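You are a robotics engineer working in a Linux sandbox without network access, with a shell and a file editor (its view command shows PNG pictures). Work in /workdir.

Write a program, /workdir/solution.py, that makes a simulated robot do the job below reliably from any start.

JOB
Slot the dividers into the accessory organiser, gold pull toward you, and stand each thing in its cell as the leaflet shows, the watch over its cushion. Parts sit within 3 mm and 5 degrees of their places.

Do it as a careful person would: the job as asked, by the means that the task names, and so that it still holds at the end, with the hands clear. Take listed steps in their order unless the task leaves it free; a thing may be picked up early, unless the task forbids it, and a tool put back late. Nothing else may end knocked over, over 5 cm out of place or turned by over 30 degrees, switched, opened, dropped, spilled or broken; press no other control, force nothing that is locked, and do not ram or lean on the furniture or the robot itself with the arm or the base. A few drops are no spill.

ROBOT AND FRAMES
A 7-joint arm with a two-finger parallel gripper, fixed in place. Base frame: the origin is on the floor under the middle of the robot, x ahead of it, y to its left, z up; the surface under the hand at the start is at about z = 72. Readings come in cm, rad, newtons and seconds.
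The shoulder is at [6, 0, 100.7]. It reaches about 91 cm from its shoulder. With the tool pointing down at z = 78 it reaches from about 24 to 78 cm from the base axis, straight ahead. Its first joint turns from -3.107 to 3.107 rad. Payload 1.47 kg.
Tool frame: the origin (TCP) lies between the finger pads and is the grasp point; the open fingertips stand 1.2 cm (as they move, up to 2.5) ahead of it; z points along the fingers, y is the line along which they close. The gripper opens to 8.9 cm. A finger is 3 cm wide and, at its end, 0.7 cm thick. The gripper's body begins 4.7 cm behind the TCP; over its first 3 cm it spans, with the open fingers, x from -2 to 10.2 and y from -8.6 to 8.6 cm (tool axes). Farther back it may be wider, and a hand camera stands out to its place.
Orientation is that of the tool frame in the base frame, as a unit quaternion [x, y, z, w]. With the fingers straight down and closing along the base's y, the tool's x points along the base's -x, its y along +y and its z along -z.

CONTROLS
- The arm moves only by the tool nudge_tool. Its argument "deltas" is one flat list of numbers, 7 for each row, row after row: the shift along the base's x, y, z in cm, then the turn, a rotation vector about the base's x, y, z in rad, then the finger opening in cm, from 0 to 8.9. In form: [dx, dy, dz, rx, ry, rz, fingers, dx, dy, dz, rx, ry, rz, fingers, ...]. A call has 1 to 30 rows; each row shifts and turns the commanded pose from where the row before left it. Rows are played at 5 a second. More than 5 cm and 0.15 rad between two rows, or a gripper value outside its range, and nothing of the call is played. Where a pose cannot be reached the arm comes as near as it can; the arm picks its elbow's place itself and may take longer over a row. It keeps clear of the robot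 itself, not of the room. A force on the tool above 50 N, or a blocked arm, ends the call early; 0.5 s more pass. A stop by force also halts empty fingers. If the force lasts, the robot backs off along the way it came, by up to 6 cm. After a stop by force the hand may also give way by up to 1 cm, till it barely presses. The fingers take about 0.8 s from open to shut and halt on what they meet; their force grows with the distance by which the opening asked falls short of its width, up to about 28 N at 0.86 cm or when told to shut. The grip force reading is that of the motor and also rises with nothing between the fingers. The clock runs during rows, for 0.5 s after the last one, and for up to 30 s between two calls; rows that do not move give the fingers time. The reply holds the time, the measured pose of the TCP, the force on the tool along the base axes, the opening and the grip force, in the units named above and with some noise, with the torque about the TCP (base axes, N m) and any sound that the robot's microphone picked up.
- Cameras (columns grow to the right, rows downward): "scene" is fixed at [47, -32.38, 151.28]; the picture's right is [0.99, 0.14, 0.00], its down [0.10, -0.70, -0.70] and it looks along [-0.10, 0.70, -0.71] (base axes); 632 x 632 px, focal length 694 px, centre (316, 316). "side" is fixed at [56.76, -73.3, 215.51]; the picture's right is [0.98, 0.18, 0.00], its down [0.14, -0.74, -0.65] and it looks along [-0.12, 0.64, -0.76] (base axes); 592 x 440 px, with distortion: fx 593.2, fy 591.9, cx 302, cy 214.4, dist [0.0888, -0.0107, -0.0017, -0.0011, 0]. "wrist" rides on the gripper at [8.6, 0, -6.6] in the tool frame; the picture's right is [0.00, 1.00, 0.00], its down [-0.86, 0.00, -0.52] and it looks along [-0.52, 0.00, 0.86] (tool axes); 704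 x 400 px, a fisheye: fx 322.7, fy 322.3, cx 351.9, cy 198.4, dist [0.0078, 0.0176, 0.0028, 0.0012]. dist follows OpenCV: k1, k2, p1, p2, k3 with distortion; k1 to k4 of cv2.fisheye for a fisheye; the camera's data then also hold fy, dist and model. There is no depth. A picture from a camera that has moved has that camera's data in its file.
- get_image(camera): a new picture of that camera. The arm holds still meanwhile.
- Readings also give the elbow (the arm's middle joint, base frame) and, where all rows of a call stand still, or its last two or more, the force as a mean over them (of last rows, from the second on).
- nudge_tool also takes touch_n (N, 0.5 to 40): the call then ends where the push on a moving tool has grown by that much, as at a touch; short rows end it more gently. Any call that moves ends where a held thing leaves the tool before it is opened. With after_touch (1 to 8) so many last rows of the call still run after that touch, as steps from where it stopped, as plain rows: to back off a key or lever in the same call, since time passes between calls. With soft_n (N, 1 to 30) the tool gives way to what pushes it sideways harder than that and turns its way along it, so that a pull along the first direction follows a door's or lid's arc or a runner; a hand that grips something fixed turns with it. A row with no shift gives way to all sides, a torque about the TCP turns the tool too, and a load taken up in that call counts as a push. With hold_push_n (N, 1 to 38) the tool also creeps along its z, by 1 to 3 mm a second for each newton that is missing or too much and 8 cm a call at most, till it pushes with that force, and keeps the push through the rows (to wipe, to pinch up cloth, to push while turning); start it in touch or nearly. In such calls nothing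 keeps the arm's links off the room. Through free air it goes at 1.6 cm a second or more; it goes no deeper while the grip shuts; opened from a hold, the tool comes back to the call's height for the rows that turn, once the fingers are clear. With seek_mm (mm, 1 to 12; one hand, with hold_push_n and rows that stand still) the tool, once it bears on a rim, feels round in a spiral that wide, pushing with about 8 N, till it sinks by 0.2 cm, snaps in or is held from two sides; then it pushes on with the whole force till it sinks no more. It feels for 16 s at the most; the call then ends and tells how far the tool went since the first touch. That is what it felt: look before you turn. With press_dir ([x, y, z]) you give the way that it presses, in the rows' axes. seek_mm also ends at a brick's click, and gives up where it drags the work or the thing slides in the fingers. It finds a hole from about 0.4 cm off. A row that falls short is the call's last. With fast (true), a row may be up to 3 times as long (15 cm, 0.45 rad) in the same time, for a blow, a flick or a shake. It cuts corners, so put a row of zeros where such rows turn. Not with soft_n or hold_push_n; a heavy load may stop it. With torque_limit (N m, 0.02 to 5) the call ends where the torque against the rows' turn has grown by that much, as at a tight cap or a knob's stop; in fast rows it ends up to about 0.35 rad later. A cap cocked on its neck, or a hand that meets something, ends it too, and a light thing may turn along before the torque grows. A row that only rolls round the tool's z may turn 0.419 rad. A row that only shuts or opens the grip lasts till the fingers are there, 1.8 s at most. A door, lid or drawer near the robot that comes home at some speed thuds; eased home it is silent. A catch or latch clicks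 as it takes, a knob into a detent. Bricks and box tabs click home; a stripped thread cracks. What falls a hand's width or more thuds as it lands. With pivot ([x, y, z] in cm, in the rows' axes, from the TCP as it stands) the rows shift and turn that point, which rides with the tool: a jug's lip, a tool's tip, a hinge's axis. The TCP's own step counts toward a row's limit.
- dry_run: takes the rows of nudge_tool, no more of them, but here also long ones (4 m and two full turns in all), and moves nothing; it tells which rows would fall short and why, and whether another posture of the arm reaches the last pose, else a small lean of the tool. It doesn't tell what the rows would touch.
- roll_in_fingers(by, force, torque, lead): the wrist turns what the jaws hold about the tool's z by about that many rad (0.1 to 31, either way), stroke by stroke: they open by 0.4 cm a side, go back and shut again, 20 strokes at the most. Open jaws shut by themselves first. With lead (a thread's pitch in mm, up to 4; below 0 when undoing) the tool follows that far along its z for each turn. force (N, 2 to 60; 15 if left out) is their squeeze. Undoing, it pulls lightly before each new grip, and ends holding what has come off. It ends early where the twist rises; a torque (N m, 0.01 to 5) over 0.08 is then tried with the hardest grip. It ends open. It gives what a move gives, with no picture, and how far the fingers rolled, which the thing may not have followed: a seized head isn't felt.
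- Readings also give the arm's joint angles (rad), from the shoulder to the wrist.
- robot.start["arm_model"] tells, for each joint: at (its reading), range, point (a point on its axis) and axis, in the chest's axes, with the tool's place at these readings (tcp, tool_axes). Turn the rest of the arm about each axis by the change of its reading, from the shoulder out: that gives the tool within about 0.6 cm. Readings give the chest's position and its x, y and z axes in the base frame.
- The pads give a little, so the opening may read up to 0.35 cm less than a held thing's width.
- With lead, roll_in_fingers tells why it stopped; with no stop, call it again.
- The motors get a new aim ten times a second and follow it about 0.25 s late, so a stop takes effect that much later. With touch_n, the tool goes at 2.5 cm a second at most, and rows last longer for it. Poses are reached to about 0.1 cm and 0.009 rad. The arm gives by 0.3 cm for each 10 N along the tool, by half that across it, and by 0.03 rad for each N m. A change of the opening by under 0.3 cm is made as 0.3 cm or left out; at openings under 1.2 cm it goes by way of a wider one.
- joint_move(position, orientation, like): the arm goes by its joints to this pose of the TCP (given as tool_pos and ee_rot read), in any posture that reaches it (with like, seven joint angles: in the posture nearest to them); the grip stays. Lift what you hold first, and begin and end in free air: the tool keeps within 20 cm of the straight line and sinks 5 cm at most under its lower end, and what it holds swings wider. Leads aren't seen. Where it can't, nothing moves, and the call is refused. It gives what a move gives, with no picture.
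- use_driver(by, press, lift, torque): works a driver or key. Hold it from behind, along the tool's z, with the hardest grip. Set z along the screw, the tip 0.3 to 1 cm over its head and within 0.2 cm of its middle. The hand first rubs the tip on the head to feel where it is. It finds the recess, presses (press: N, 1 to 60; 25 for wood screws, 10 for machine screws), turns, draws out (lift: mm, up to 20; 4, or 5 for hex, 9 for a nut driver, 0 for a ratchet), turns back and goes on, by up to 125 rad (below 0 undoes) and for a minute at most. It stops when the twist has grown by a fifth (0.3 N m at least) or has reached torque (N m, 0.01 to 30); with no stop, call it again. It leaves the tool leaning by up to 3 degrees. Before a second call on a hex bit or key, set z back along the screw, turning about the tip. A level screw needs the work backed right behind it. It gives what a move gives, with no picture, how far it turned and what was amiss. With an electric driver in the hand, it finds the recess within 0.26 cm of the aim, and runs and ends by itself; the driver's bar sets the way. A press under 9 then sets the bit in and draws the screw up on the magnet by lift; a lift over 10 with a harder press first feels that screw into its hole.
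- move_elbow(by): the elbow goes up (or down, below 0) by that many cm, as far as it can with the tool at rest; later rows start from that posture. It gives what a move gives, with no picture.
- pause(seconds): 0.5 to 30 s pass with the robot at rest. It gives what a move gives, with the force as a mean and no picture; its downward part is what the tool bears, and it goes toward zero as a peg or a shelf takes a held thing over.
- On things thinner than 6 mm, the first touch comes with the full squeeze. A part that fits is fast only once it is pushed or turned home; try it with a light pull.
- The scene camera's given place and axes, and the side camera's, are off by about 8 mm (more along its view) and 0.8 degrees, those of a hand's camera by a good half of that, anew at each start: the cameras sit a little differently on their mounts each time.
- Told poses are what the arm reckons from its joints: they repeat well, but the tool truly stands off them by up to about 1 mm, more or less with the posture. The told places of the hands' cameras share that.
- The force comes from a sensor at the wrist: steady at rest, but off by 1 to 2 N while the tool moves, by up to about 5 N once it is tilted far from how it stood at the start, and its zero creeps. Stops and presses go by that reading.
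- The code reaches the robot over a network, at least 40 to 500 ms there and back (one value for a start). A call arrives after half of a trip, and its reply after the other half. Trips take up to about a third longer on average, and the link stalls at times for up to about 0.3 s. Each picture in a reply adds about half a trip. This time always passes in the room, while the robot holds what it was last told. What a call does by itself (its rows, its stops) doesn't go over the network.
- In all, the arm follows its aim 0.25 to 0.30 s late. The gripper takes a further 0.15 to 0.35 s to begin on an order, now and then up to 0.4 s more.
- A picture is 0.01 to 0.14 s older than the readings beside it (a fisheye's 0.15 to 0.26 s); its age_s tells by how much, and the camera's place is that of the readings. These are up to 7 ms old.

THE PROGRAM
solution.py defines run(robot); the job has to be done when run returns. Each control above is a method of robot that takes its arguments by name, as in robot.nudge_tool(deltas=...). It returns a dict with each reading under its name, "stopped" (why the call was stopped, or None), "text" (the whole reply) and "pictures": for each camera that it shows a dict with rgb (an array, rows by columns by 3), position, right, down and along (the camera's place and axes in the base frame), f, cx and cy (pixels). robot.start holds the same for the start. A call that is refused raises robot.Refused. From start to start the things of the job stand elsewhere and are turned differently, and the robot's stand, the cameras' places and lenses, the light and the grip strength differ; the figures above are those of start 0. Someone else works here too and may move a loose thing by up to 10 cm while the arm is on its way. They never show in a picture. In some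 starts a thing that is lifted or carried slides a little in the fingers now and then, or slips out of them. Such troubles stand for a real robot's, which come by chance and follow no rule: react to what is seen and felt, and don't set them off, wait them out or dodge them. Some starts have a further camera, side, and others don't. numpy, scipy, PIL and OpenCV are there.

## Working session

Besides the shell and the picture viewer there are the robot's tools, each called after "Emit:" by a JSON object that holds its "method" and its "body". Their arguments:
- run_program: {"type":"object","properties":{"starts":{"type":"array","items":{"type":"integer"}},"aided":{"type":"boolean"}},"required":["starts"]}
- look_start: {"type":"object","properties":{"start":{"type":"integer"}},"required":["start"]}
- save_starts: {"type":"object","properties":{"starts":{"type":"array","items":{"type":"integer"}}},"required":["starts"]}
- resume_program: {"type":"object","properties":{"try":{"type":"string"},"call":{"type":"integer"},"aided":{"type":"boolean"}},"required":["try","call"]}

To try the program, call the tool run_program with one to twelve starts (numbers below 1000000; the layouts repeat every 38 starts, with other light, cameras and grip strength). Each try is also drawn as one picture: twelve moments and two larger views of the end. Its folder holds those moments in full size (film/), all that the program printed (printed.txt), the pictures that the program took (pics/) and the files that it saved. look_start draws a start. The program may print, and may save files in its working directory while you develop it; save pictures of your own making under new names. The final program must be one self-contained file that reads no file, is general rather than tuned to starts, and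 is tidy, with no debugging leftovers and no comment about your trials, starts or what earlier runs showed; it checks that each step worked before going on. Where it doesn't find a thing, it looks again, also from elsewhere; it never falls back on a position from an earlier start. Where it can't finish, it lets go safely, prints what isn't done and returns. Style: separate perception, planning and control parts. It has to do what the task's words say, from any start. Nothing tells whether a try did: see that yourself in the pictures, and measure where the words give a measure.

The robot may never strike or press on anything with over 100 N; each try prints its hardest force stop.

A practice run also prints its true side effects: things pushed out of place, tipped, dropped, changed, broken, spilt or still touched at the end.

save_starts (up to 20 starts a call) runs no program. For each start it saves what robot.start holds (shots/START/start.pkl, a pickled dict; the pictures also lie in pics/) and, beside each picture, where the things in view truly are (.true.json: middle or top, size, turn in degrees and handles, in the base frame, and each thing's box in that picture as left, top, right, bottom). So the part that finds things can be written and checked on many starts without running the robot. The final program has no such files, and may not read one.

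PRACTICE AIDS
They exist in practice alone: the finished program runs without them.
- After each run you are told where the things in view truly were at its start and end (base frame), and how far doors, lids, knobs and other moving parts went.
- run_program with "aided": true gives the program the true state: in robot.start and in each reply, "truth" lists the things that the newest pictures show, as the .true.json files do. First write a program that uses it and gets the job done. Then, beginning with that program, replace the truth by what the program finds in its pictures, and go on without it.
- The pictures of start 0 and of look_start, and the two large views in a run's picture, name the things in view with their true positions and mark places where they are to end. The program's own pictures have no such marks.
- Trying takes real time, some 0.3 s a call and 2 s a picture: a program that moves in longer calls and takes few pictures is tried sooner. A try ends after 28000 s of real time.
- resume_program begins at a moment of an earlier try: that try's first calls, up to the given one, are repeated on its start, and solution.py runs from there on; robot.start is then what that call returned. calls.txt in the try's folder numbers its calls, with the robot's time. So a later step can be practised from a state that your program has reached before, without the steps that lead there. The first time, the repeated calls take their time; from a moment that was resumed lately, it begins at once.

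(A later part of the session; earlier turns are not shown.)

```bash
cd /workdir && wc -l src/*.py && cat src/a_geometry.py src/b_kit.py
```

```text
  170 src/a_geometry.py
  181 src/b_kit.py
  181 src/c_view.py
  196 src/d_fit.py
  288 src/e_find.py
  108 src/f_scene.py
   80 src/g_reach.py
  171 src/h_grasp.py
  212 src/i_plan.py
   79 src/j_arm.py
  318 src/k_job.py
 1984 total
"""Assemble the accessory organiser as its leaflet shows.

The file has five parts: geometry, the kit's catalogue, perception, planning and control.
Lengths are in cm and angles in rad. A thing's own frame has its origin in the middle of its
foot and its z axis upright; the organiser's gold pull lies on its own -y side.
"""
import itertools
from dataclasses import dataclass, field
from functools import cache, cached_property, partial

import cv2
import numpy as np
from scipy import ndimage
from scipy.optimize import least_squares
from scipy.spatial import ConvexHull, KDTree
from scipy.spatial.transform import Rotation

# ======================================================================================
# Geometry
# ======================================================================================

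X, Y, Z = np.eye(3)
DEG = np.pi / 180


def unit(v):
    return v / (np.linalg.norm(v, axis=-1, keepdims=True) + 1e-12)


def wrap(angle, period=2 * np.pi):
    return (angle + period / 2) % period - period / 2


def turn(vector):
    """Rotation matrix of a rotation vector."""
    return cv2.Rodrigues(np.asarray(vector, float))[0]


def turn_vector(matrix):
    return Rotation.from_matrix(matrix).as_rotvec()


def swing(a, b):
    """Shortest rotation vector that takes direction a to direction b."""
    axis = np.cross(a, b)
    sine = np.linalg.norm(axis)
    return axis / (sine + 1e-12) * np.arctan2(sine, np.dot(a, b))


class Pose:
    """A rigid placement: rotation R and position p."""

    def __init__(self, R=None, p=(0, 0, 0)):
        self.R = np.eye(3) if R is None else np.asarray(R, float)
        self.p = np.array(p, float)

    @staticmethod
    def flat(x, y, z=0.0, yaw=0.0):
        return Pose(turn(yaw * Z), (x, y, z))

    def __matmul__(self, other):
        return Pose(self.R @ other.R, self.R @ other.p + self.p)

    def inv(self):
        return Pose(self.R.T, -self.R.T @ self.p)

    def apply(self, points):
        return np.asarray(points, float) @ self.R.T + self.p

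    def local(self, points):
        return (np.asarray(points, float) - self.p) @ self.R

    def shifted(self, offset):
        return Pose(self.R, self.p + offset)

    def turned(self, vector, about=None):
        """This pose rotated about a point, by default its own origin."""
        about = self.p if about is None else about
        rotation = turn(vector)
        return Pose(rotation @ self.R, about + rotation @ (self.p - about))

    def levelled(self, about=None):
        return self.turned(swing(self.R[:, 2], Z), about)

    @property
    def yaw(self):
        upright = turn(swing(self.R[:, 2], Z)) @ self.R
        return np.arctan2(upright[1, 0], upright[0, 0])

    @property
    def tilt(self):
        return np.arccos(np.clip(self.R[2, 2], -1, 1))

    def gap_to(self, other):
        """Distance and angle to another pose."""
        return np.linalg.norm(other.p - self.p), np.linalg.norm(turn_vector(other.R @ self.R.T))


class Solid:
    """A convex body, given by its corner points."""

    def __init__(self, points, material=None):
        hull = ConvexHull(points)
        self.points = np.asarray(points, float)[hull.vertices]
        self.planes = np.unique(hull.equations.round(4), axis=0).astype(np.float32)
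        self.material = material
        self.centre = (self.points.min(0) + self.points.max(0)) / 2
        self.radius = np.linalg.norm(self.points - self.centre, axis=1).max()

    def distance(self, points):
        """Signed distance to the nearest face plane: negative inside, never too large outside."""
        return (points @ self.planes[:, :3].T + self.planes[:, 3]).max(-1)

    def skin(self, spacing):
        """Points spread over the surface, edges included."""
        rows = []
        for corners in self.points[ConvexHull(self.points).simplices]:
            count = int(np.linalg.norm(corners - np.roll(corners, 1, 0), axis=1).max() / spacing) + 2
            u, v = np.triu_indices(count)
            rows.append(np.stack([u, v - u, count - 1 - v], 1) / (count - 1) @ corners)
        points = np.vstack([self.points, *rows])
        return points[np.unique((points / (spacing, spacing, 0.6 * spacing)).round(), axis=0, return_index=True)[1]]

    def crossed(self, eye, points, grow=0.0):
        """Which of the segments from the eye to the points pass through the body."""
        normals = self.planes[:, :3]
        start = normals @ eye.astype(np.float32) + self.planes[:, 3] - np.float32(grow)
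        rate = (points - eye).astype(np.float32) @ normals.T
        rate[np.abs(rate) < 1e-6] = 1e-6
        t = -start / rate
        enter = np.where(rate < 0, t, 0).max(1)
        leave = np.where(rate > 0, t, 1).min(1)
        return enter < np.minimum(leave, 1)


def box(xs, ys, zs, material=None):
    return Solid(np.array(list(itertools.product(xs, ys, zs)), float), material)


def circle(radius, z, count=32):
    a = np.arange(count) * 2 * np.pi / count
    return np.stack([radius * np.cos(a), radius * np.sin(a), np.full(count, float(z))], 1)


def rounded_square(half, corner, z, count=5):
    quarter = np.linspace(0, np.pi / 2, count)
    arc = np.stack([half - corner + corner * np.cos(quarter), half - corner + corner * np.sin(quarter),
                    np.full(count, float(z))], 1)
    return np.vstack([arc @ turn(k * np.pi / 2 * Z).T for k in range(4)])


def lathe(profile, material=None):
    """A round body from (radius, height) pairs."""
    return Solid(np.vstack([circle(r, z) for r, z in profile]), material)


def square_column(profile, material=None):
    """A body with rounded upright edges from (half width, corner radius, height) triples."""
    return Solid(np.vstack([rounded_square(*row) for row in profile]), material)


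def resample(path, count, lengths=None):
    """Evenly spaced points on a closed polygon, with their tangents."""
    step = np.roll(path, -1, 0) - path
    lengths = np.linalg.norm(step, axis=1) if lengths is None else lengths
    ends = np.cumsum(lengths)
    at = (np.arange(count) + 0.5) * ends[-1] / count
    k = np.searchsorted(ends, at)
    part = 1 - (ends[k] - at) / lengths[k]
    return path[k] + step[k] * part[:, None], unit(step[k])


# ======================================================================================
# Catalogue: the kit's parts and where the leaflet puts them
# ======================================================================================

TABLE_HEIGHT = 72.0
BOARD_HALF = np.array([44.0, 16.5])
FELT_HALF = BOARD_HALF - 0.6
BOARD_THICKNESS = 0.9
TRAY_HALF = np.array([10.9, 9.7])
TRAY_WALL, TRAY_HEIGHT, TRAY_FLOOR = 0.6, 4.3, 1.3
CELL = np.array([7.0, 6.2])
DIVIDER_HEIGHT, DIVIDER_THICKNESS = 3.0, 0.4
LEAFLET_HALF_WIDTH, LEAFLET_LENGTH, LEAFLET_LEAN = 20.9, 30.7, 30 * DEG


@dataclass
class Mark:
    """A closed curve on a surface: a step in shade, or a thin line (ridge)."""
    path: np.ndarray
    ridge: bool = False
    weight: float = 1.0


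@dataclass
class Hold:
    """A way to grip: the stretch of the axis that the pads may bear on, and its width."""
    low: float
    high: float
    width: float
    sides: int = 0  # closing directions in a full turn; 0 for a round part
    axis: Pose = field(default_factory=Pose)  # its z is the gripped axis, its y a closing direction
    cost: float = 0.0


@dataclass(eq=False)
class Kind:
    name: str
    solids: list
    marks: list = field(default_factory=list)
    symmetry: int = 1  # turns about its axis that look alike; 0 for a round thing
    holds: list = field(default_factory=list)
    bore: float = 0.0  # radius of a hole along the axis
    coiled: bool = False
    give: float = 0.15  # by how much less than its width a grip on it reads
    notches: list = field(default_factory=list)  # a divider's: their middles

    def __post_init__(self):
        self.points = np.vstack([s.points for s in self.solids])
        self.height = self.points[:, 2].max()
        self.middle = np.array([0, 0, self.height / 2])
        self.reach = np.linalg.norm(self.points - self.middle, axis=1).max()
        self.plate = bool(self.notches)
        self.pale = not self.plate and self.solids[0].material in ('white', 'grey')

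    @cached_property
    def skin(self):
        return np.vstack([s.skin(max(0.4, self.reach / 25)) for s in self.solids])


def spiral(first, last, z):
    """One turn about the axis, from the +x side round to it, with a changing radius."""
    ring = circle(1, z, 48)
    ring[:, :2] *= np.linspace(first, last, len(ring))[:, None]
    return ring


def belt(name, material):
    buckle = np.array([(2.3, y, z) for y, z in ((-1.07, 0.35), (1.07, 0.35), (1.07, 3.6), (-1.07, 3.6))])
    return Kind(name, [Solid(np.vstack([spiral(2.11, 2.39, z) for z in (0, 4)]), material)],
                [Mark(spiral(2.11, 2.39, 4)), Mark(spiral(0.61, 0.89, 4)), Mark(buckle, True, 2.0)],
                1, [Hold(0.5, 4.0, 5.0)], coiled=True)


def varnish(name, material):
    return Kind(name, [lathe([(1.4, 0), (1.72, 0.24), (1.72, 2.85), (1.32, 3.4), (0.77, 3.82)], material),
                       lathe([(0.77, 3.82), (0.66, 7.2)], 'black')],
                [], 0, [Hold(4.0, 7.2, 1.6), Hold(0.3, 2.9, 3.45)])


def scent_bottle(name):
    return Kind(name, [square_column([(1.9, 0.47, 0), (1.9, 0.47, 4.5), (1.14, 0.47, 5.3)], 'amber'),
                       lathe([(1.07, 5.3), (1.07, 7.2)], 'gold')],
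                [Mark(circle(1.07, 7.2))], 4, [Hold(0.3, 4.5, 3.8, 4)])


def cushion(name):
    return Kind(name, [lathe([(2.53, 0), (2.53, 3.2)], 'grey'), lathe([(1.9, 3.2), (1.9, 5.35), (1.5, 6)], 'grey')],
                [Mark(circle(2.53, 3.2)), Mark(circle(1.5, 6))], 0,
                [Hold(3.3, 5.35, 3.8), Hold(0.3, 3.2, 5.05)], give=0.4)


def ring_case(name, material):
    shell = square_column([(1.8, 0.72, 0), (2, 0.72, 0.3), (2, 0.72, 3.8), (1.65, 0.72, 4.6)], material)
    return Kind(name, [shell], [Mark(rounded_square(2.02, 0.72, 2.48), ridge=True)], 4, [Hold(0.3, 4.1, 4.0, 4)])


def balm_pot(name):
    return Kind(name, [lathe([(2.15, 0), (2.35, 3.35), (2.35, 4.6)], 'green')],
                [Mark(circle(2.36, 3.35), ridge=True)], 0, [Hold(0.3, 4.6, 4.7)])


def watch(name):
    return Kind(name, [lathe([(2.42, 0), (2.42, 1.8)], 'gold'), box((-0.95, 0.95), (-2.88, -2.3), (0, 1.8), 'gold')],
                [Mark(circle(2.28, 1.8), True, 0.5)], 1, [Hold(0.2, 1.8, 4.9)], bore=2.15)


def divider(name, material, half, notch_at, notches_up):
    y = (-DIVIDER_THICKNESS / 2, DIVIDER_THICKNESS / 2)
    low, high = (0, DIVIDER_HEIGHT / 2), (DIVIDER_HEIGHT / 2, DIVIDER_HEIGHT)
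    whole, cut = (low, high) if notches_up else (high, low)
    near, far = notch_at - 0.27, notch_at + 0.27
    return Kind(name, [box((-half, half), y, whole, material)]
                + [box(x, y, cut, material) for x in ((-half, -far), (-near, near), (far, half))],
                [], 2, [Hold(0.3, DIVIDER_HEIGHT, DIVIDER_THICKNESS, 2, Pose(p=x * X), 0.25 * abs(x))
                        for x in (0,)], notches=[np.array([x, 0, np.mean(cut)]) for x in (-notch_at, notch_at)])


def organiser():
    outer, inner, top = TRAY_HALF, TRAY_HALF - TRAY_WALL + 0.02, TRAY_HEIGHT - 0.05
    corners = np.array([(-1, -1), (1, -1), (1, 1), (-1, 1), (-1, -1)])
    walls = [Solid([(*(c * half), z) for c in corners[k:k + 2]
                    for half, z in ((outer, 0), (outer, top), (inner + 0.12, 0), (inner, top))], 'mahogany')
             for k in range(4)]
    lining = box(*zip(-inner, inner), (TRAY_FLOOR - 0.02, TRAY_FLOOR), 'lining')
    holds = [Hold(1.8, TRAY_HEIGHT, TRAY_WALL, 2, Pose.flat(*(side * (TRAY_HALF - TRAY_WALL / 2)), 0, yaw))
             for side, yaw in (((0, 1), 0), ((1, 0), np.pi / 2), ((-1, 0), np.pi / 2))]
    return Kind('organiser', [*walls, lining], [], 2, holds)


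def leaflet(thickness):
    top = LEAFLET_LENGTH * np.array([np.sin(LEAFLET_LEAN), np.cos(LEAFLET_LEAN)])
    return Kind('leaflet', [Solid([(x, *yz) for x in (-LEAFLET_HALF_WIDTH, LEAFLET_HALF_WIDTH)
                                   for yz in ((0, 0), top, (thickness, 0))])])


def cell(column, row, z=0.0):
    return Pose(p=(column * CELL[0], row * CELL[1], TRAY_FLOOR + z))


BOARD = Kind('board', [box((-FELT_HALF[0], FELT_HALF[0]), (-FELT_HALF[1], FELT_HALF[1]), (-0.01, 0), 'felt')])
LEAFLET_SHEET, LEAFLET_STAND = leaflet(0.1), leaflet(19.3)
HOLDERS = Kind('holders', [box((x - 0.85, x + 0.85), (-0.85, 0.85), (0, 1.1)) for x in (-6.5, 6.5)])
TRAY = organiser()
PULL = Kind('pull', [box((-2.1, 2.1), (-TRAY_HALF[1] - 1.3, -TRAY_HALF[1]), (2.8, 3.5), 'gold')])
LONG_DIVIDER = divider('long divider', 'white', 10.2, CELL[0] / 2, True)
SHORT_DIVIDER = divider('short divider', 'rose', 9.0, CELL[1] / 2, False)
CUSHION, WATCH = cushion('watch cushion'), watch('watch')

# The leaflet's steps in their order: each part with its place in the organiser's frame.
LEAFLET_STEPS = [
    (LONG_DIVIDER, cell(0, 0.5)), (LONG_DIVIDER, cell(0, -0.5)),
    (SHORT_DIVIDER, cell(-0.5, 0).turned(np.pi / 2 * Z)), (SHORT_DIVIDER, cell(0.5, 0).turned(np.pi / 2 * Z)),
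    (belt('tan belt', 'tan'), cell(-1, 1)), (scent_bottle('scent bottle'), cell(0, 1)),
    (belt('navy belt', 'navy'), cell(1, 1)),
    (varnish('red varnish', 'red'), cell(-1, 0)), (CUSHION, cell(0, 0)),
    (varnish('white varnish', 'white'), cell(1, 0)),
    (ring_case('purple ring case', 'purple'), cell(-1, -1)), (balm_pot('balm pot'), cell(0, -1)),
    (ring_case('teal ring case', 'teal'), cell(1, -1)),
    (WATCH, cell(0, 0, 3.2))]

# Each material's colour against the felt's (see View.colours): the mean, and the lower triangle
# of the root of the covariance.
PALETTE = {
    'amber': ((0.13, 0.39, -0.75), (0.340, -0.017, 0.043, -0.018, -0.108, 0.126)),
    'black': ((-0.60, 0.13, -0.12), (0.337, -0.015, 0.063, -0.012, -0.005, 0.045)),
    'felt': ((0.00, 0.00, 0.00), (0.237, -0.002, 0.026, 0.001, -0.008, 0.023)),
    'gold': ((-0.07, 0.30, -0.72), (0.446, -0.008, 0.084, -0.004, -0.138, 0.086)),
    'green': ((0.43, -0.18, -0.32), (0.298, -0.015, 0.040, 0.003, 0.005, 0.027)),
    'grey': ((0.08, 0.10, -0.10), (0.365, -0.014, 0.033, 0.008, -0.016, 0.027)),
    'lining': ((0.20, 0.28, -0.14), (0.248, 0.001, 0.022, 0.001, -0.002, 0.020)),
    'mahogany': ((-0.58, 0.49, -0.21), (0.377, -0.016, 0.106, -0.007, -0.041, 0.043)),
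    'navy': ((-0.28, -0.03, 0.24), (0.356, 0.001, 0.059, -0.004, -0.056, 0.044)),
    'purple': ((-0.08, 0.40, 0.40), (0.331, -0.011, 0.074, 0.013, 0.104, 0.061)),
    'red': ((-0.25, 1.05, -0.07), (0.319, -0.028, 0.212, -0.023, 0.048, 0.092)),
    'rose': ((0.03, 0.47, -0.08), (0.369, -0.017, 0.038, 0.002, -0.002, 0.027)),
    'tan': ((-0.01, 0.47, -0.55), (0.320, -0.010, 0.037, 0.002, -0.046, 0.052)),
    'teal': ((-0.15, -0.50, -0.12), (0.313, -0.023, 0.186, 0.017, -0.024, 0.031)),
    'white': ((0.52, 0.12, -0.20), (0.380, -0.011, 0.030, 0.002, -0.012, 0.026)),
    'wood': ((0.43, 0.28, -0.42), (0.291, -0.024, 0.035, 0.026, -0.032, 0.037))}
```

```bash
cd /workdir && cat src/c_view.py src/d_fit.py
```

```text
# ======================================================================================
# Perception
# ======================================================================================

# The hand camera's nominal place in the tool frame (columns: right, down, along).
CAMERA_MOUNT = Pose(turn(-0.5435 * Y) @ np.stack([Y, -X, Z], 1), (8.64, -0.03, -6.65))


def fingertip_lead(opening):
    """How far the fingertips stand ahead of the TCP; the fingers swing on links."""
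    return 1.2 + np.sqrt(5.5 ** 2 - (opening / 2 - 0.85) ** 2) - np.sqrt(5.5 ** 2 - 3.6 ** 2)


def finger_solids(opening):
    """The pads, fingers and links of the hand, in the tool frame."""
    tip, solids = fingertip_lead(opening), []
    for side in (-1, 1):
        def y(offset):
            return side * (opening / 2 + offset)
        solids += [box((-1.5, 1.5), (y(0), y(0.7)), (tip - 4, tip)),
                   box((-1.4, 1.4), (y(0), y(1.5)), (tip - 5.5, tip - 0.7)),
                   Solid([(x, *yz) for x in (-1.6, 1.6) for yz in
                          ((y(0.5), tip - 4.0), (y(2.0), tip - 4.0), (y(4.2), -5.5), (y(4.2), -8), (0, -8))])]
    return solids


COLOUR_PITCH, COLOUR_ORIGIN, COLOUR_BINS = np.array([0.15, 0.02, 0.02]), np.array([-2.1, -1.2, -1.5]), (27, 150, 120)


@cache
def likeness_tables():
    """For each material and colour: how that material compares with the likeliest one, from 0 to 1."""
    colours = np.indices(COLOUR_BINS).reshape(3, -1).T * COLOUR_PITCH + COLOUR_ORIGIN
    odds = {}
    for material, (mean, triangle) in PALETTE.items():
        root = np.zeros((3, 3))
        root[np.tril_indices(3)] = triangle
        off = (((colours - mean) @ np.linalg.inv(root).T) ** 2).sum(1)
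        odds[material] = ((1 + off / 6) ** -4.5 / np.linalg.det(root)).astype(np.float32)
    best = np.maximum(np.max(list(odds.values()), 0), 0.5)
    return {material: np.sqrt(value / best) for material, value in odds.items()}


class View:
    """One picture with its camera."""

    def __init__(self, picture, opening=None, mount_error=np.zeros(6), balance=np.zeros(3)):
        self.rgb = picture['rgb']
        self.focal = np.array([picture['f'], picture.get('fy', picture['f'])])
        self.centre = np.array([picture['cx'], picture['cy']])
        self.fisheye = picture.get('model') == 'fisheye'
        self.dist = np.array(picture.get('dist', np.zeros(5)), float)
        axes = np.stack([picture['right'], picture['down'], picture['along']], 1)
        self.told = Pose(Rotation.from_matrix(axes).as_matrix(), picture['position'])
        self.tool = self.told @ CAMERA_MOUNT.inv()
        self.opening = opening
        self.correct(mount_error, balance)

    def correct(self, mount_error, balance):
        """Take account of how the camera sits on its mount, and of the felt's colour in its pictures."""
        self.camera = self.told @ Pose(turn(mount_error[3:]), mount_error[:3])
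        self.eye = self.camera.p
        self.balance = balance
        self._valid = None
        self._cache = {}

    def project(self, points):
        q = self.camera.local(points)
        r = np.hypot(q[..., 0], q[..., 1]) + 1e-9
        k = self.dist
        if self.fisheye:
            t = np.arctan2(r, q[..., 2])
            s = t * t
            scale = t * (1 + s * (k[0] + s * (k[1] + s * (k[2] + s * k[3])))) / r
        else:
            depth = np.maximum(q[..., 2], 1e-3)
            s = np.minimum((r / depth) ** 2, 1.0)
            scale = (1 + s * (k[0] + s * k[1])) / depth
        return q[..., :2] * scale[..., None] * self.focal + self.centre

    def directions(self, pixels):
        """Unit rays of a fisheye's pixels, in the camera's frame."""
        xy = (pixels - self.centre) / self.focal
        r = np.linalg.norm(xy, axis=1) + 1e-9
        t, k = r.copy(), self.dist
        for _ in range(12):
            s = t * t
            t = r / (1 + s * (k[0] + s * (k[1] + s * (k[2] + s * k[3]))))
        return np.column_stack([xy * (np.sin(t) / r)[:, None], np.cos(t)])

    @property
    def valid(self):
        """Mask of the pixels that show the room rather than the hand or the lens's rim."""
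        if self._valid is None:
            mask = np.zeros(self.rgb.shape[:2], np.uint8)
            mask[2:-2, 2:-2] = 1
            if self.fisheye:
                mask &= cv2.circle(np.zeros_like(mask), self.centre.astype(int), 340, 1, -1)
            if self.opening is not None:
                for solid in finger_solids(self.opening):
                    pixels = self.project(self.tool.apply(solid.points))
                    outline = cv2.convexHull(pixels.round().astype(np.int32))
                    cv2.fillConvexPoly(mask, outline, 0)
                    cv2.polylines(mask, [outline], True, 0, 9)
            self._valid = mask
        return self._valid

    @staticmethod
    def sample(image, pixels, border=cv2.BORDER_REPLICATE):
        grid = pixels.astype(np.float32).reshape(-1, pixels.shape[-2] if pixels.ndim > 2 else 1, 2)
        values = cv2.remap(image, grid, None, cv2.INTER_LINEAR, borderMode=border)
        return values.reshape(pixels.shape[:-1] + image.shape[2:])

    def sees(self, pixels):
        return self.sample(self.valid, pixels, cv2.BORDER_CONSTANT) > 0

    def colours(self, blur=0.7):
        """Brightness and two colour ratios on a log scale, so that shade shifts only the first."""
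        if blur not in self._cache:
            log = np.log(cv2.GaussianBlur(self.rgb.astype(np.float32), (0, 0), blur) + 12)
            self._cache[blur] = log @ np.array([[1 / 3, 1, 0], [1 / 3, -1, -1], [1 / 3, 0, 1]], np.float32)
        return self._cache[blur]

    def likeness(self, material):
        """How much each pixel looks like a material."""
        if 'bins' not in self._cache:
            bins = np.rint((self.colours() - self.balance - COLOUR_ORIGIN) / COLOUR_PITCH).astype(int)
            self._cache['bins'] = np.ravel_multi_index(bins.transpose(2, 0, 1), COLOUR_BINS, 'clip').astype(np.int32)
        if material not in self._cache:
            self._cache[material] = likeness_tables()[material][self._cache['bins']]
        return self._cache[material]


def match_features(views):
    """Ray pairs of the same spots in different hand pictures: (view i, view j, ray i, ray j)."""
    sift = cv2.SIFT_create(2000, contrastThreshold=0.012, enable_precise_upscale=True)
    features = []
    for view in views:
        grey = np.sqrt(cv2.cvtColor(view.rgb, cv2.COLOR_RGB2GRAY) * 255.0).astype(np.uint8)
        keys, text = sift.detectAndCompute(grey, cv2.erode(view.valid, np.ones((15, 15), np.uint8)))
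        features.append((view.directions(np.array([k.pt for k in keys])), unit(np.sqrt(text))))
    pairs = []
    for i, j in itertools.combinations(range(len(views)), 2):
        if np.linalg.norm(views[i].eye - views[j].eye) < 3:
            continue
        likeness = features[i][1] @ features[j][1].T
        best = likeness.argmax(1)
        second, first = np.partition(likeness, -2, axis=1)[:, -2:].T
        good = (likeness.argmax(0)[best] == np.arange(len(best))) & (1 - first < 0.64 * (1 - second))
        pairs.append(np.column_stack([np.tile([i, j], (good.sum(), 1)), features[i][0][good], features[j][0][best[good]]]))
    return np.vstack(pairs)


def intersect_rays(views, pairs, error):
    """For each ray pair under a mount error: its miss in pixels, its crossing and the lesser range."""
    cameras = [v.told @ Pose(turn(error[3:]), error[:3]) for v in views]
    R, p = np.array([c.R for c in cameras]), np.array([c.p for c in cameras])
    i, j = pairs[:, 0].astype(int), pairs[:, 1].astype(int)
    a, b = np.einsum('nij,nj->ni', R[i], pairs[:, 2:5]), np.einsum('nij,nj->ni', R[j], pairs[:, 5:8])
    base = p[j] - p[i]
    lever = np.sqrt((np.cross(base, a) ** 2).sum(1) + (np.cross(base, b) ** 2).sum(1))
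    miss = (np.cross(a, b) * base).sum(1) / lever * views[0].focal[0]
    cosine, along_a, along_b = (a * b).sum(1), (a * base).sum(1), (b * base).sum(1)
    range_a = (along_a - cosine * along_b) / (1 - cosine ** 2 + 1e-9)
    range_b = (cosine * along_a - along_b) / (1 - cosine ** 2 + 1e-9)
    return miss, p[i] + a * range_a[:, None], np.minimum(range_a, range_b)


def calibrate_mount(views):
    """How the hand camera sits on its mount, and the cloud of spots that this was found from."""
    pairs, error = match_features(views), np.zeros(6)
    spread = np.array([0.5, 0.5, 0.6, 0.01, 0.01, 0.01])
    miss, _, distance = intersect_rays(views, pairs, error)
    pairs = pairs[(np.abs(miss) < 15) & (distance > 8)]
    for scale in (3.0, 1.0, 0.4):
        error = least_squares(lambda e: np.r_[intersect_rays(views, pairs, e)[0], 0.2 * e / spread], error,
                              loss='cauchy', f_scale=scale, x_scale=spread).x
    miss, cloud, _ = intersect_rays(views, pairs, error)
    return error, cloud[np.abs(miss) < 0.7]


@dataclass(eq=False)
class Body:
    """A kind of part at a pose."""
    kind: Kind
    pose: Pose
    score: float = 0.0
    seen: float = 0.0  # how many whole outlines the score rests on

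    @property
    def middle(self):
        return self.pose.apply(self.kind.middle)

    @property
    def skin(self):
        return self.pose.apply(self.kind.skin)

    def hides(self, eye, points, grow=0.1):
        hidden = np.zeros(len(points), bool)
        sight = unit(points - eye)
        offset = self.middle - eye
        near = np.linalg.norm(np.cross(sight, offset), axis=1) < self.kind.reach + grow
        if near.any():
            local_eye, local = self.pose.local(eye), self.pose.local(points[near])
            hidden[near] = np.any([s.crossed(local_eye, local, grow) for s in self.kind.solids], 0)
        return hidden


def outline(kind, eye, spacing):
    """The visible edges of a kind from an eye in its own frame.

    Gives points, tangents, each point's solid (-1 on a mark), whether it is a ridge, and a weight.
    The tangents of a solid's edge run so that tangent x line of sight points out of it.
    """
    rows = []
    for index, solid in enumerate(kind.solids):
        sight = unit(solid.points - eye)
        ahead = unit(unit(sight).mean(0))
        right = unit(np.cross(X if abs(ahead[0]) < 0.7 else Y, ahead))
        flat = sight @ np.stack([right, np.cross(ahead, right)], 1) / np.maximum(sight @ ahead, 0.05)[:, None]
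        ring = cv2.convexHull(flat.astype(np.float32), returnPoints=False).ravel()
        lengths = np.linalg.norm(np.roll(sight[ring], -1, 0) - sight[ring], axis=1) + 1e-9
        points, tangents = resample(solid.points[ring], int(np.clip(lengths.sum() / spacing, 12, 160)), lengths)
        keep = np.ones(len(points), bool)
        beside = points + 0.06 * unit(np.cross(tangents, points - eye))
        beyond = eye + 3 * (beside - eye)
        for other in kind.solids:
            if other is not solid:
                keep &= ~(other.crossed(eye, beyond) if other.material == solid.material
                          else other.crossed(eye, beside))
        rows.append(np.column_stack([points, tangents, np.tile([index, 0, 1], (len(points), 1))])[keep])
    if kind.bore and not 0 <= eye[2] <= kind.height:
        for z in (0, kind.height):
            ring = circle(kind.bore, z)[::-1 if eye[2] < 0 else 1]
            points, tangents = resample(ring, int(np.clip(2 * np.pi * kind.bore / np.linalg.norm(eye) / spacing, 12, 120)))
            through = eye + (points - eye) * (kind.height - z - eye[2]) / (z - eye[2])
            keep = np.linalg.norm(through[:, :2], axis=1) < kind.bore
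            rows.append(np.column_stack([points, tangents, np.tile([0, 0, 1], (len(points), 1))])[keep])
    for mark in kind.marks:
        length = np.linalg.norm(np.roll(mark.path, -1, 0) - mark.path, axis=1).sum()
        count = int(np.clip(length / np.linalg.norm(mark.path[0] - eye) / spacing, 8, 120))
        points, tangents = resample(mark.path, count)
        front = points + 0.3 * unit(eye - points)
        keep = ~np.any([s.crossed(eye, front, -0.02) for s in kind.solids], 0)
        if not mark.ridge:
            across = 0.12 * unit(np.cross(tangents, points - eye))
            for side in (-1, 1):
                keep &= np.any([s.crossed(eye, eye + 3 * (points + side * across - eye)) for s in kind.solids], 0)
        rows.append(np.column_stack([points, tangents, np.tile([-1, mark.ridge, mark.weight], (count, 1))])[keep])
    table = np.vstack(rows)
    return table[:, :3], table[:, 3:6], table[:, 6].astype(int), table[:, 7] > 0, table[:, 8]


class EdgeScan:
    """How well the pictures support each edge point of a body, at a row of sideways offsets."""

    CONTRAST = np.array([1.0, 1.6, 1.6], np.float32)

    def __init__(self, body, views, blockers, step, span, spacing):
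        self.step, self.span = step, span
        self.seen = 0.0
        scans = [s for s in (self._scan(body, v, blockers, spacing) for v in views) if s is not None]
        self.count = sum(len(s[0]) for s in scans)
        if scans:
            self.support, self.sharp, self.motion, self.weight, marked = (np.concatenate(c) for c in zip(*scans))
            # Marks often do not show, so they can add to a score but hardly take from it.
            self.chance, self.whole = 0.15 * self.weight[marked].sum(), self.weight @ np.where(marked, 0.3, 1.0)

    def _scan(self, body, view, blockers, spacing):
        pose, kind = body.pose, body.kind
        if unit(body.middle - view.eye) @ view.camera.R[:, 2] < 0.2 and kind.reach < 10:
            return None
        points, tangents, solid, ridge, weight = outline(kind, pose.local(view.eye), spacing / view.focal[0])
        points, tangents = pose.apply(points), tangents @ pose.R.T
        pixels = view.project(points)
        keep = view.sees(pixels)
        for blocker in blockers:
            if keep.any():
                keep[keep] = ~blocker.hides(view.eye, points[keep] + 0.35 * unit(view.eye - points[keep]))
        if keep.sum() < 3:
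            return None
        self.seen += keep.mean()
        points, tangents, solid, ridge, weight, pixels = (a[keep] for a in (points, tangents, solid, ridge, weight, pixels))
        slope = (view.project(points[:, None] + 0.01 * np.eye(3)) - pixels[:, None]) / 0.01
        along = unit(np.einsum('ni,nij->nj', tangents, slope))
        normal = np.stack([along[:, 1], -along[:, 0]], 1)
        push = np.einsum('nij,nj->ni', slope, normal)
        motion = np.hstack([push, np.cross(points - body.middle, push)]) / self.step

        offsets = np.arange(-self.span - 3, self.span + 4) * self.step
        line = pixels[:, None] + offsets[:, None] * normal[:, None]
        image = view.colours(max(0.7, 0.5 * self.step))
        colour = sum(view.sample(image, line + k * along[:, None]) for k in (-1.3, 0, 1.3)) / 3

        def at(values, shift):
            return values[:, 3 + shift:values.shape[1] - 3 + shift]
        shade = colour * self.CONTRAST
        jump = np.linalg.norm(at(shade, 1) - at(shade, -1), axis=2)
        inner, outer = at(shade, 0) - at(shade, -2), at(shade, 0) - at(shade, 2)
        streak = np.sqrt(np.maximum((inner * outer).sum(2), 0))
        sharp = np.where(ridge[:, None], streak, jump)
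        around = ndimage.uniform_filter1d(sharp, 7, axis=1)
        support = np.clip(sharp - 0.5 * around, 0, None)
        support = support / (support + 0.06)
        for index in np.unique(solid[solid >= 0]):
            rows = solid == index
            if kind.solids[index].material:
                like = view.sample(view.likeness(kind.solids[index].material), line[rows])
                inside, outside = (at(like, -2) + at(like, -3)) / 2, (at(like, 2) + at(like, 3)) / 2
                support[rows] = support[rows] * (0.25 + 0.75 * inside) * (1 - 0.4 * outside) + 0.35 * (inside - outside)
        return support, sharp, motion, weight, solid < 0

    def score(self, moves):
        """Mean support after each of several small moves (shift, turn about the middle)."""
        index = np.clip(np.rint(moves @ self.motion.T).astype(int) + self.span, 0, 2 * self.span)
        return (self.support[np.arange(self.count), index] @ self.weight - self.chance) / self.whole

    def search(self, freedom, random):
        """The best supported move, by narrowing random search. Columns of freedom are its spreads."""
        mean, spread = np.zeros(freedom.shape[1]), np.eye(freedom.shape[1])
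        for count in (700, 300, 200, 150):
            tries = mean + random.standard_normal((count, len(mean))) @ spread
            tries[0] = mean
            elite = tries[np.argsort(0.004 * (tries ** 2).sum(1) - self.score(tries @ freedom.T))[:count // 25 + 2]]
            mean = (elite.mean(0) + elite[0]) / 2
            spread = np.linalg.cholesky(np.cov(elite.T) + 0.03 * spread.T @ spread).T
        return freedom @ elite[0]

    def polish(self, freedom):
        """The move that puts the edge points on the nearest crests, by robust least squares."""
        rows, motion = np.arange(self.count), self.motion @ freedom
        crest = (self.sharp >= np.roll(self.sharp, 1, 1)) & (self.sharp >= np.roll(self.sharp, -1, 1))
        crest[:, [0, -1]] = False
        nearness = np.exp(-0.5 * (np.arange(-self.span, self.span + 1) / 2.0) ** 2)
        merit = np.maximum(self.support, 0) * crest * nearness
        k = np.clip(merit.argmax(1), 1, 2 * self.span - 1)
        before, peak, after = (self.sharp[rows, k + d] for d in (-1, 0, 1))
        offset = k - self.span + np.clip(0.5 * (after - before) / (2 * peak - before - after + 1e-6), -0.5, 0.5)
        trust = self.weight * np.maximum(self.support[rows, k], 0) ** 2 * crest[rows, k]
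        move = np.zeros(freedom.shape[1])
        for scale in (1.5, 1.0, 0.7, 0.6):
            w = trust / (1 + ((offset - motion @ move) / scale) ** 2)
            move = np.linalg.solve(motion.T @ (motion * w[:, None]) + np.eye(len(move)), motion.T @ (w * offset))
        return freedom @ move


def freedom_of(body, shift, lift, tilt, spin):
    """Spreads of a body's pose: level shift, height, tilt and turn about its own axis."""
    R = body.pose.R
    spin = spin if body.kind.symmetry else 0
    columns = [np.r_[s * a, 0, 0, 0] for s, a in ((shift, X), (shift, Y), (lift, Z)) if s]
    columns += [np.r_[0, 0, 0, s * a] for s, a in zip((tilt, tilt, spin), R.T) if s]
    return np.stack(columns, 1)


def fit_body(body, views, freedom, blockers=(), searches=(2.0, 1.0), polishes=3, spacing=5.0):
    """Move a body till its edges lie on those in the pictures; its score tells how well they do."""
    random = np.random.default_rng(0)
    body = Body(body.kind, body.pose)

    def moved(move):
        return Body(body.kind, body.pose.turned(move[3:], body.middle).shifted(move[:3]))
    for k, step in enumerate(searches):
        scan = EdgeScan(body, views, blockers, step, 14, 1.5 * spacing)
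        if scan.count < 12:
            return body
        body = moved(scan.search(freedom * 0.5 ** k, random))
    for k in range(polishes + 1):
        scan = EdgeScan(body, views, blockers, 1.0, 4, spacing)
        if scan.count < 12:
            return body
        if k < polishes:
            body = moved(scan.polish(freedom))
    body.score, body.seen = float(scan.score(np.zeros((1, 6)))[0]), scan.seen
    return body
```

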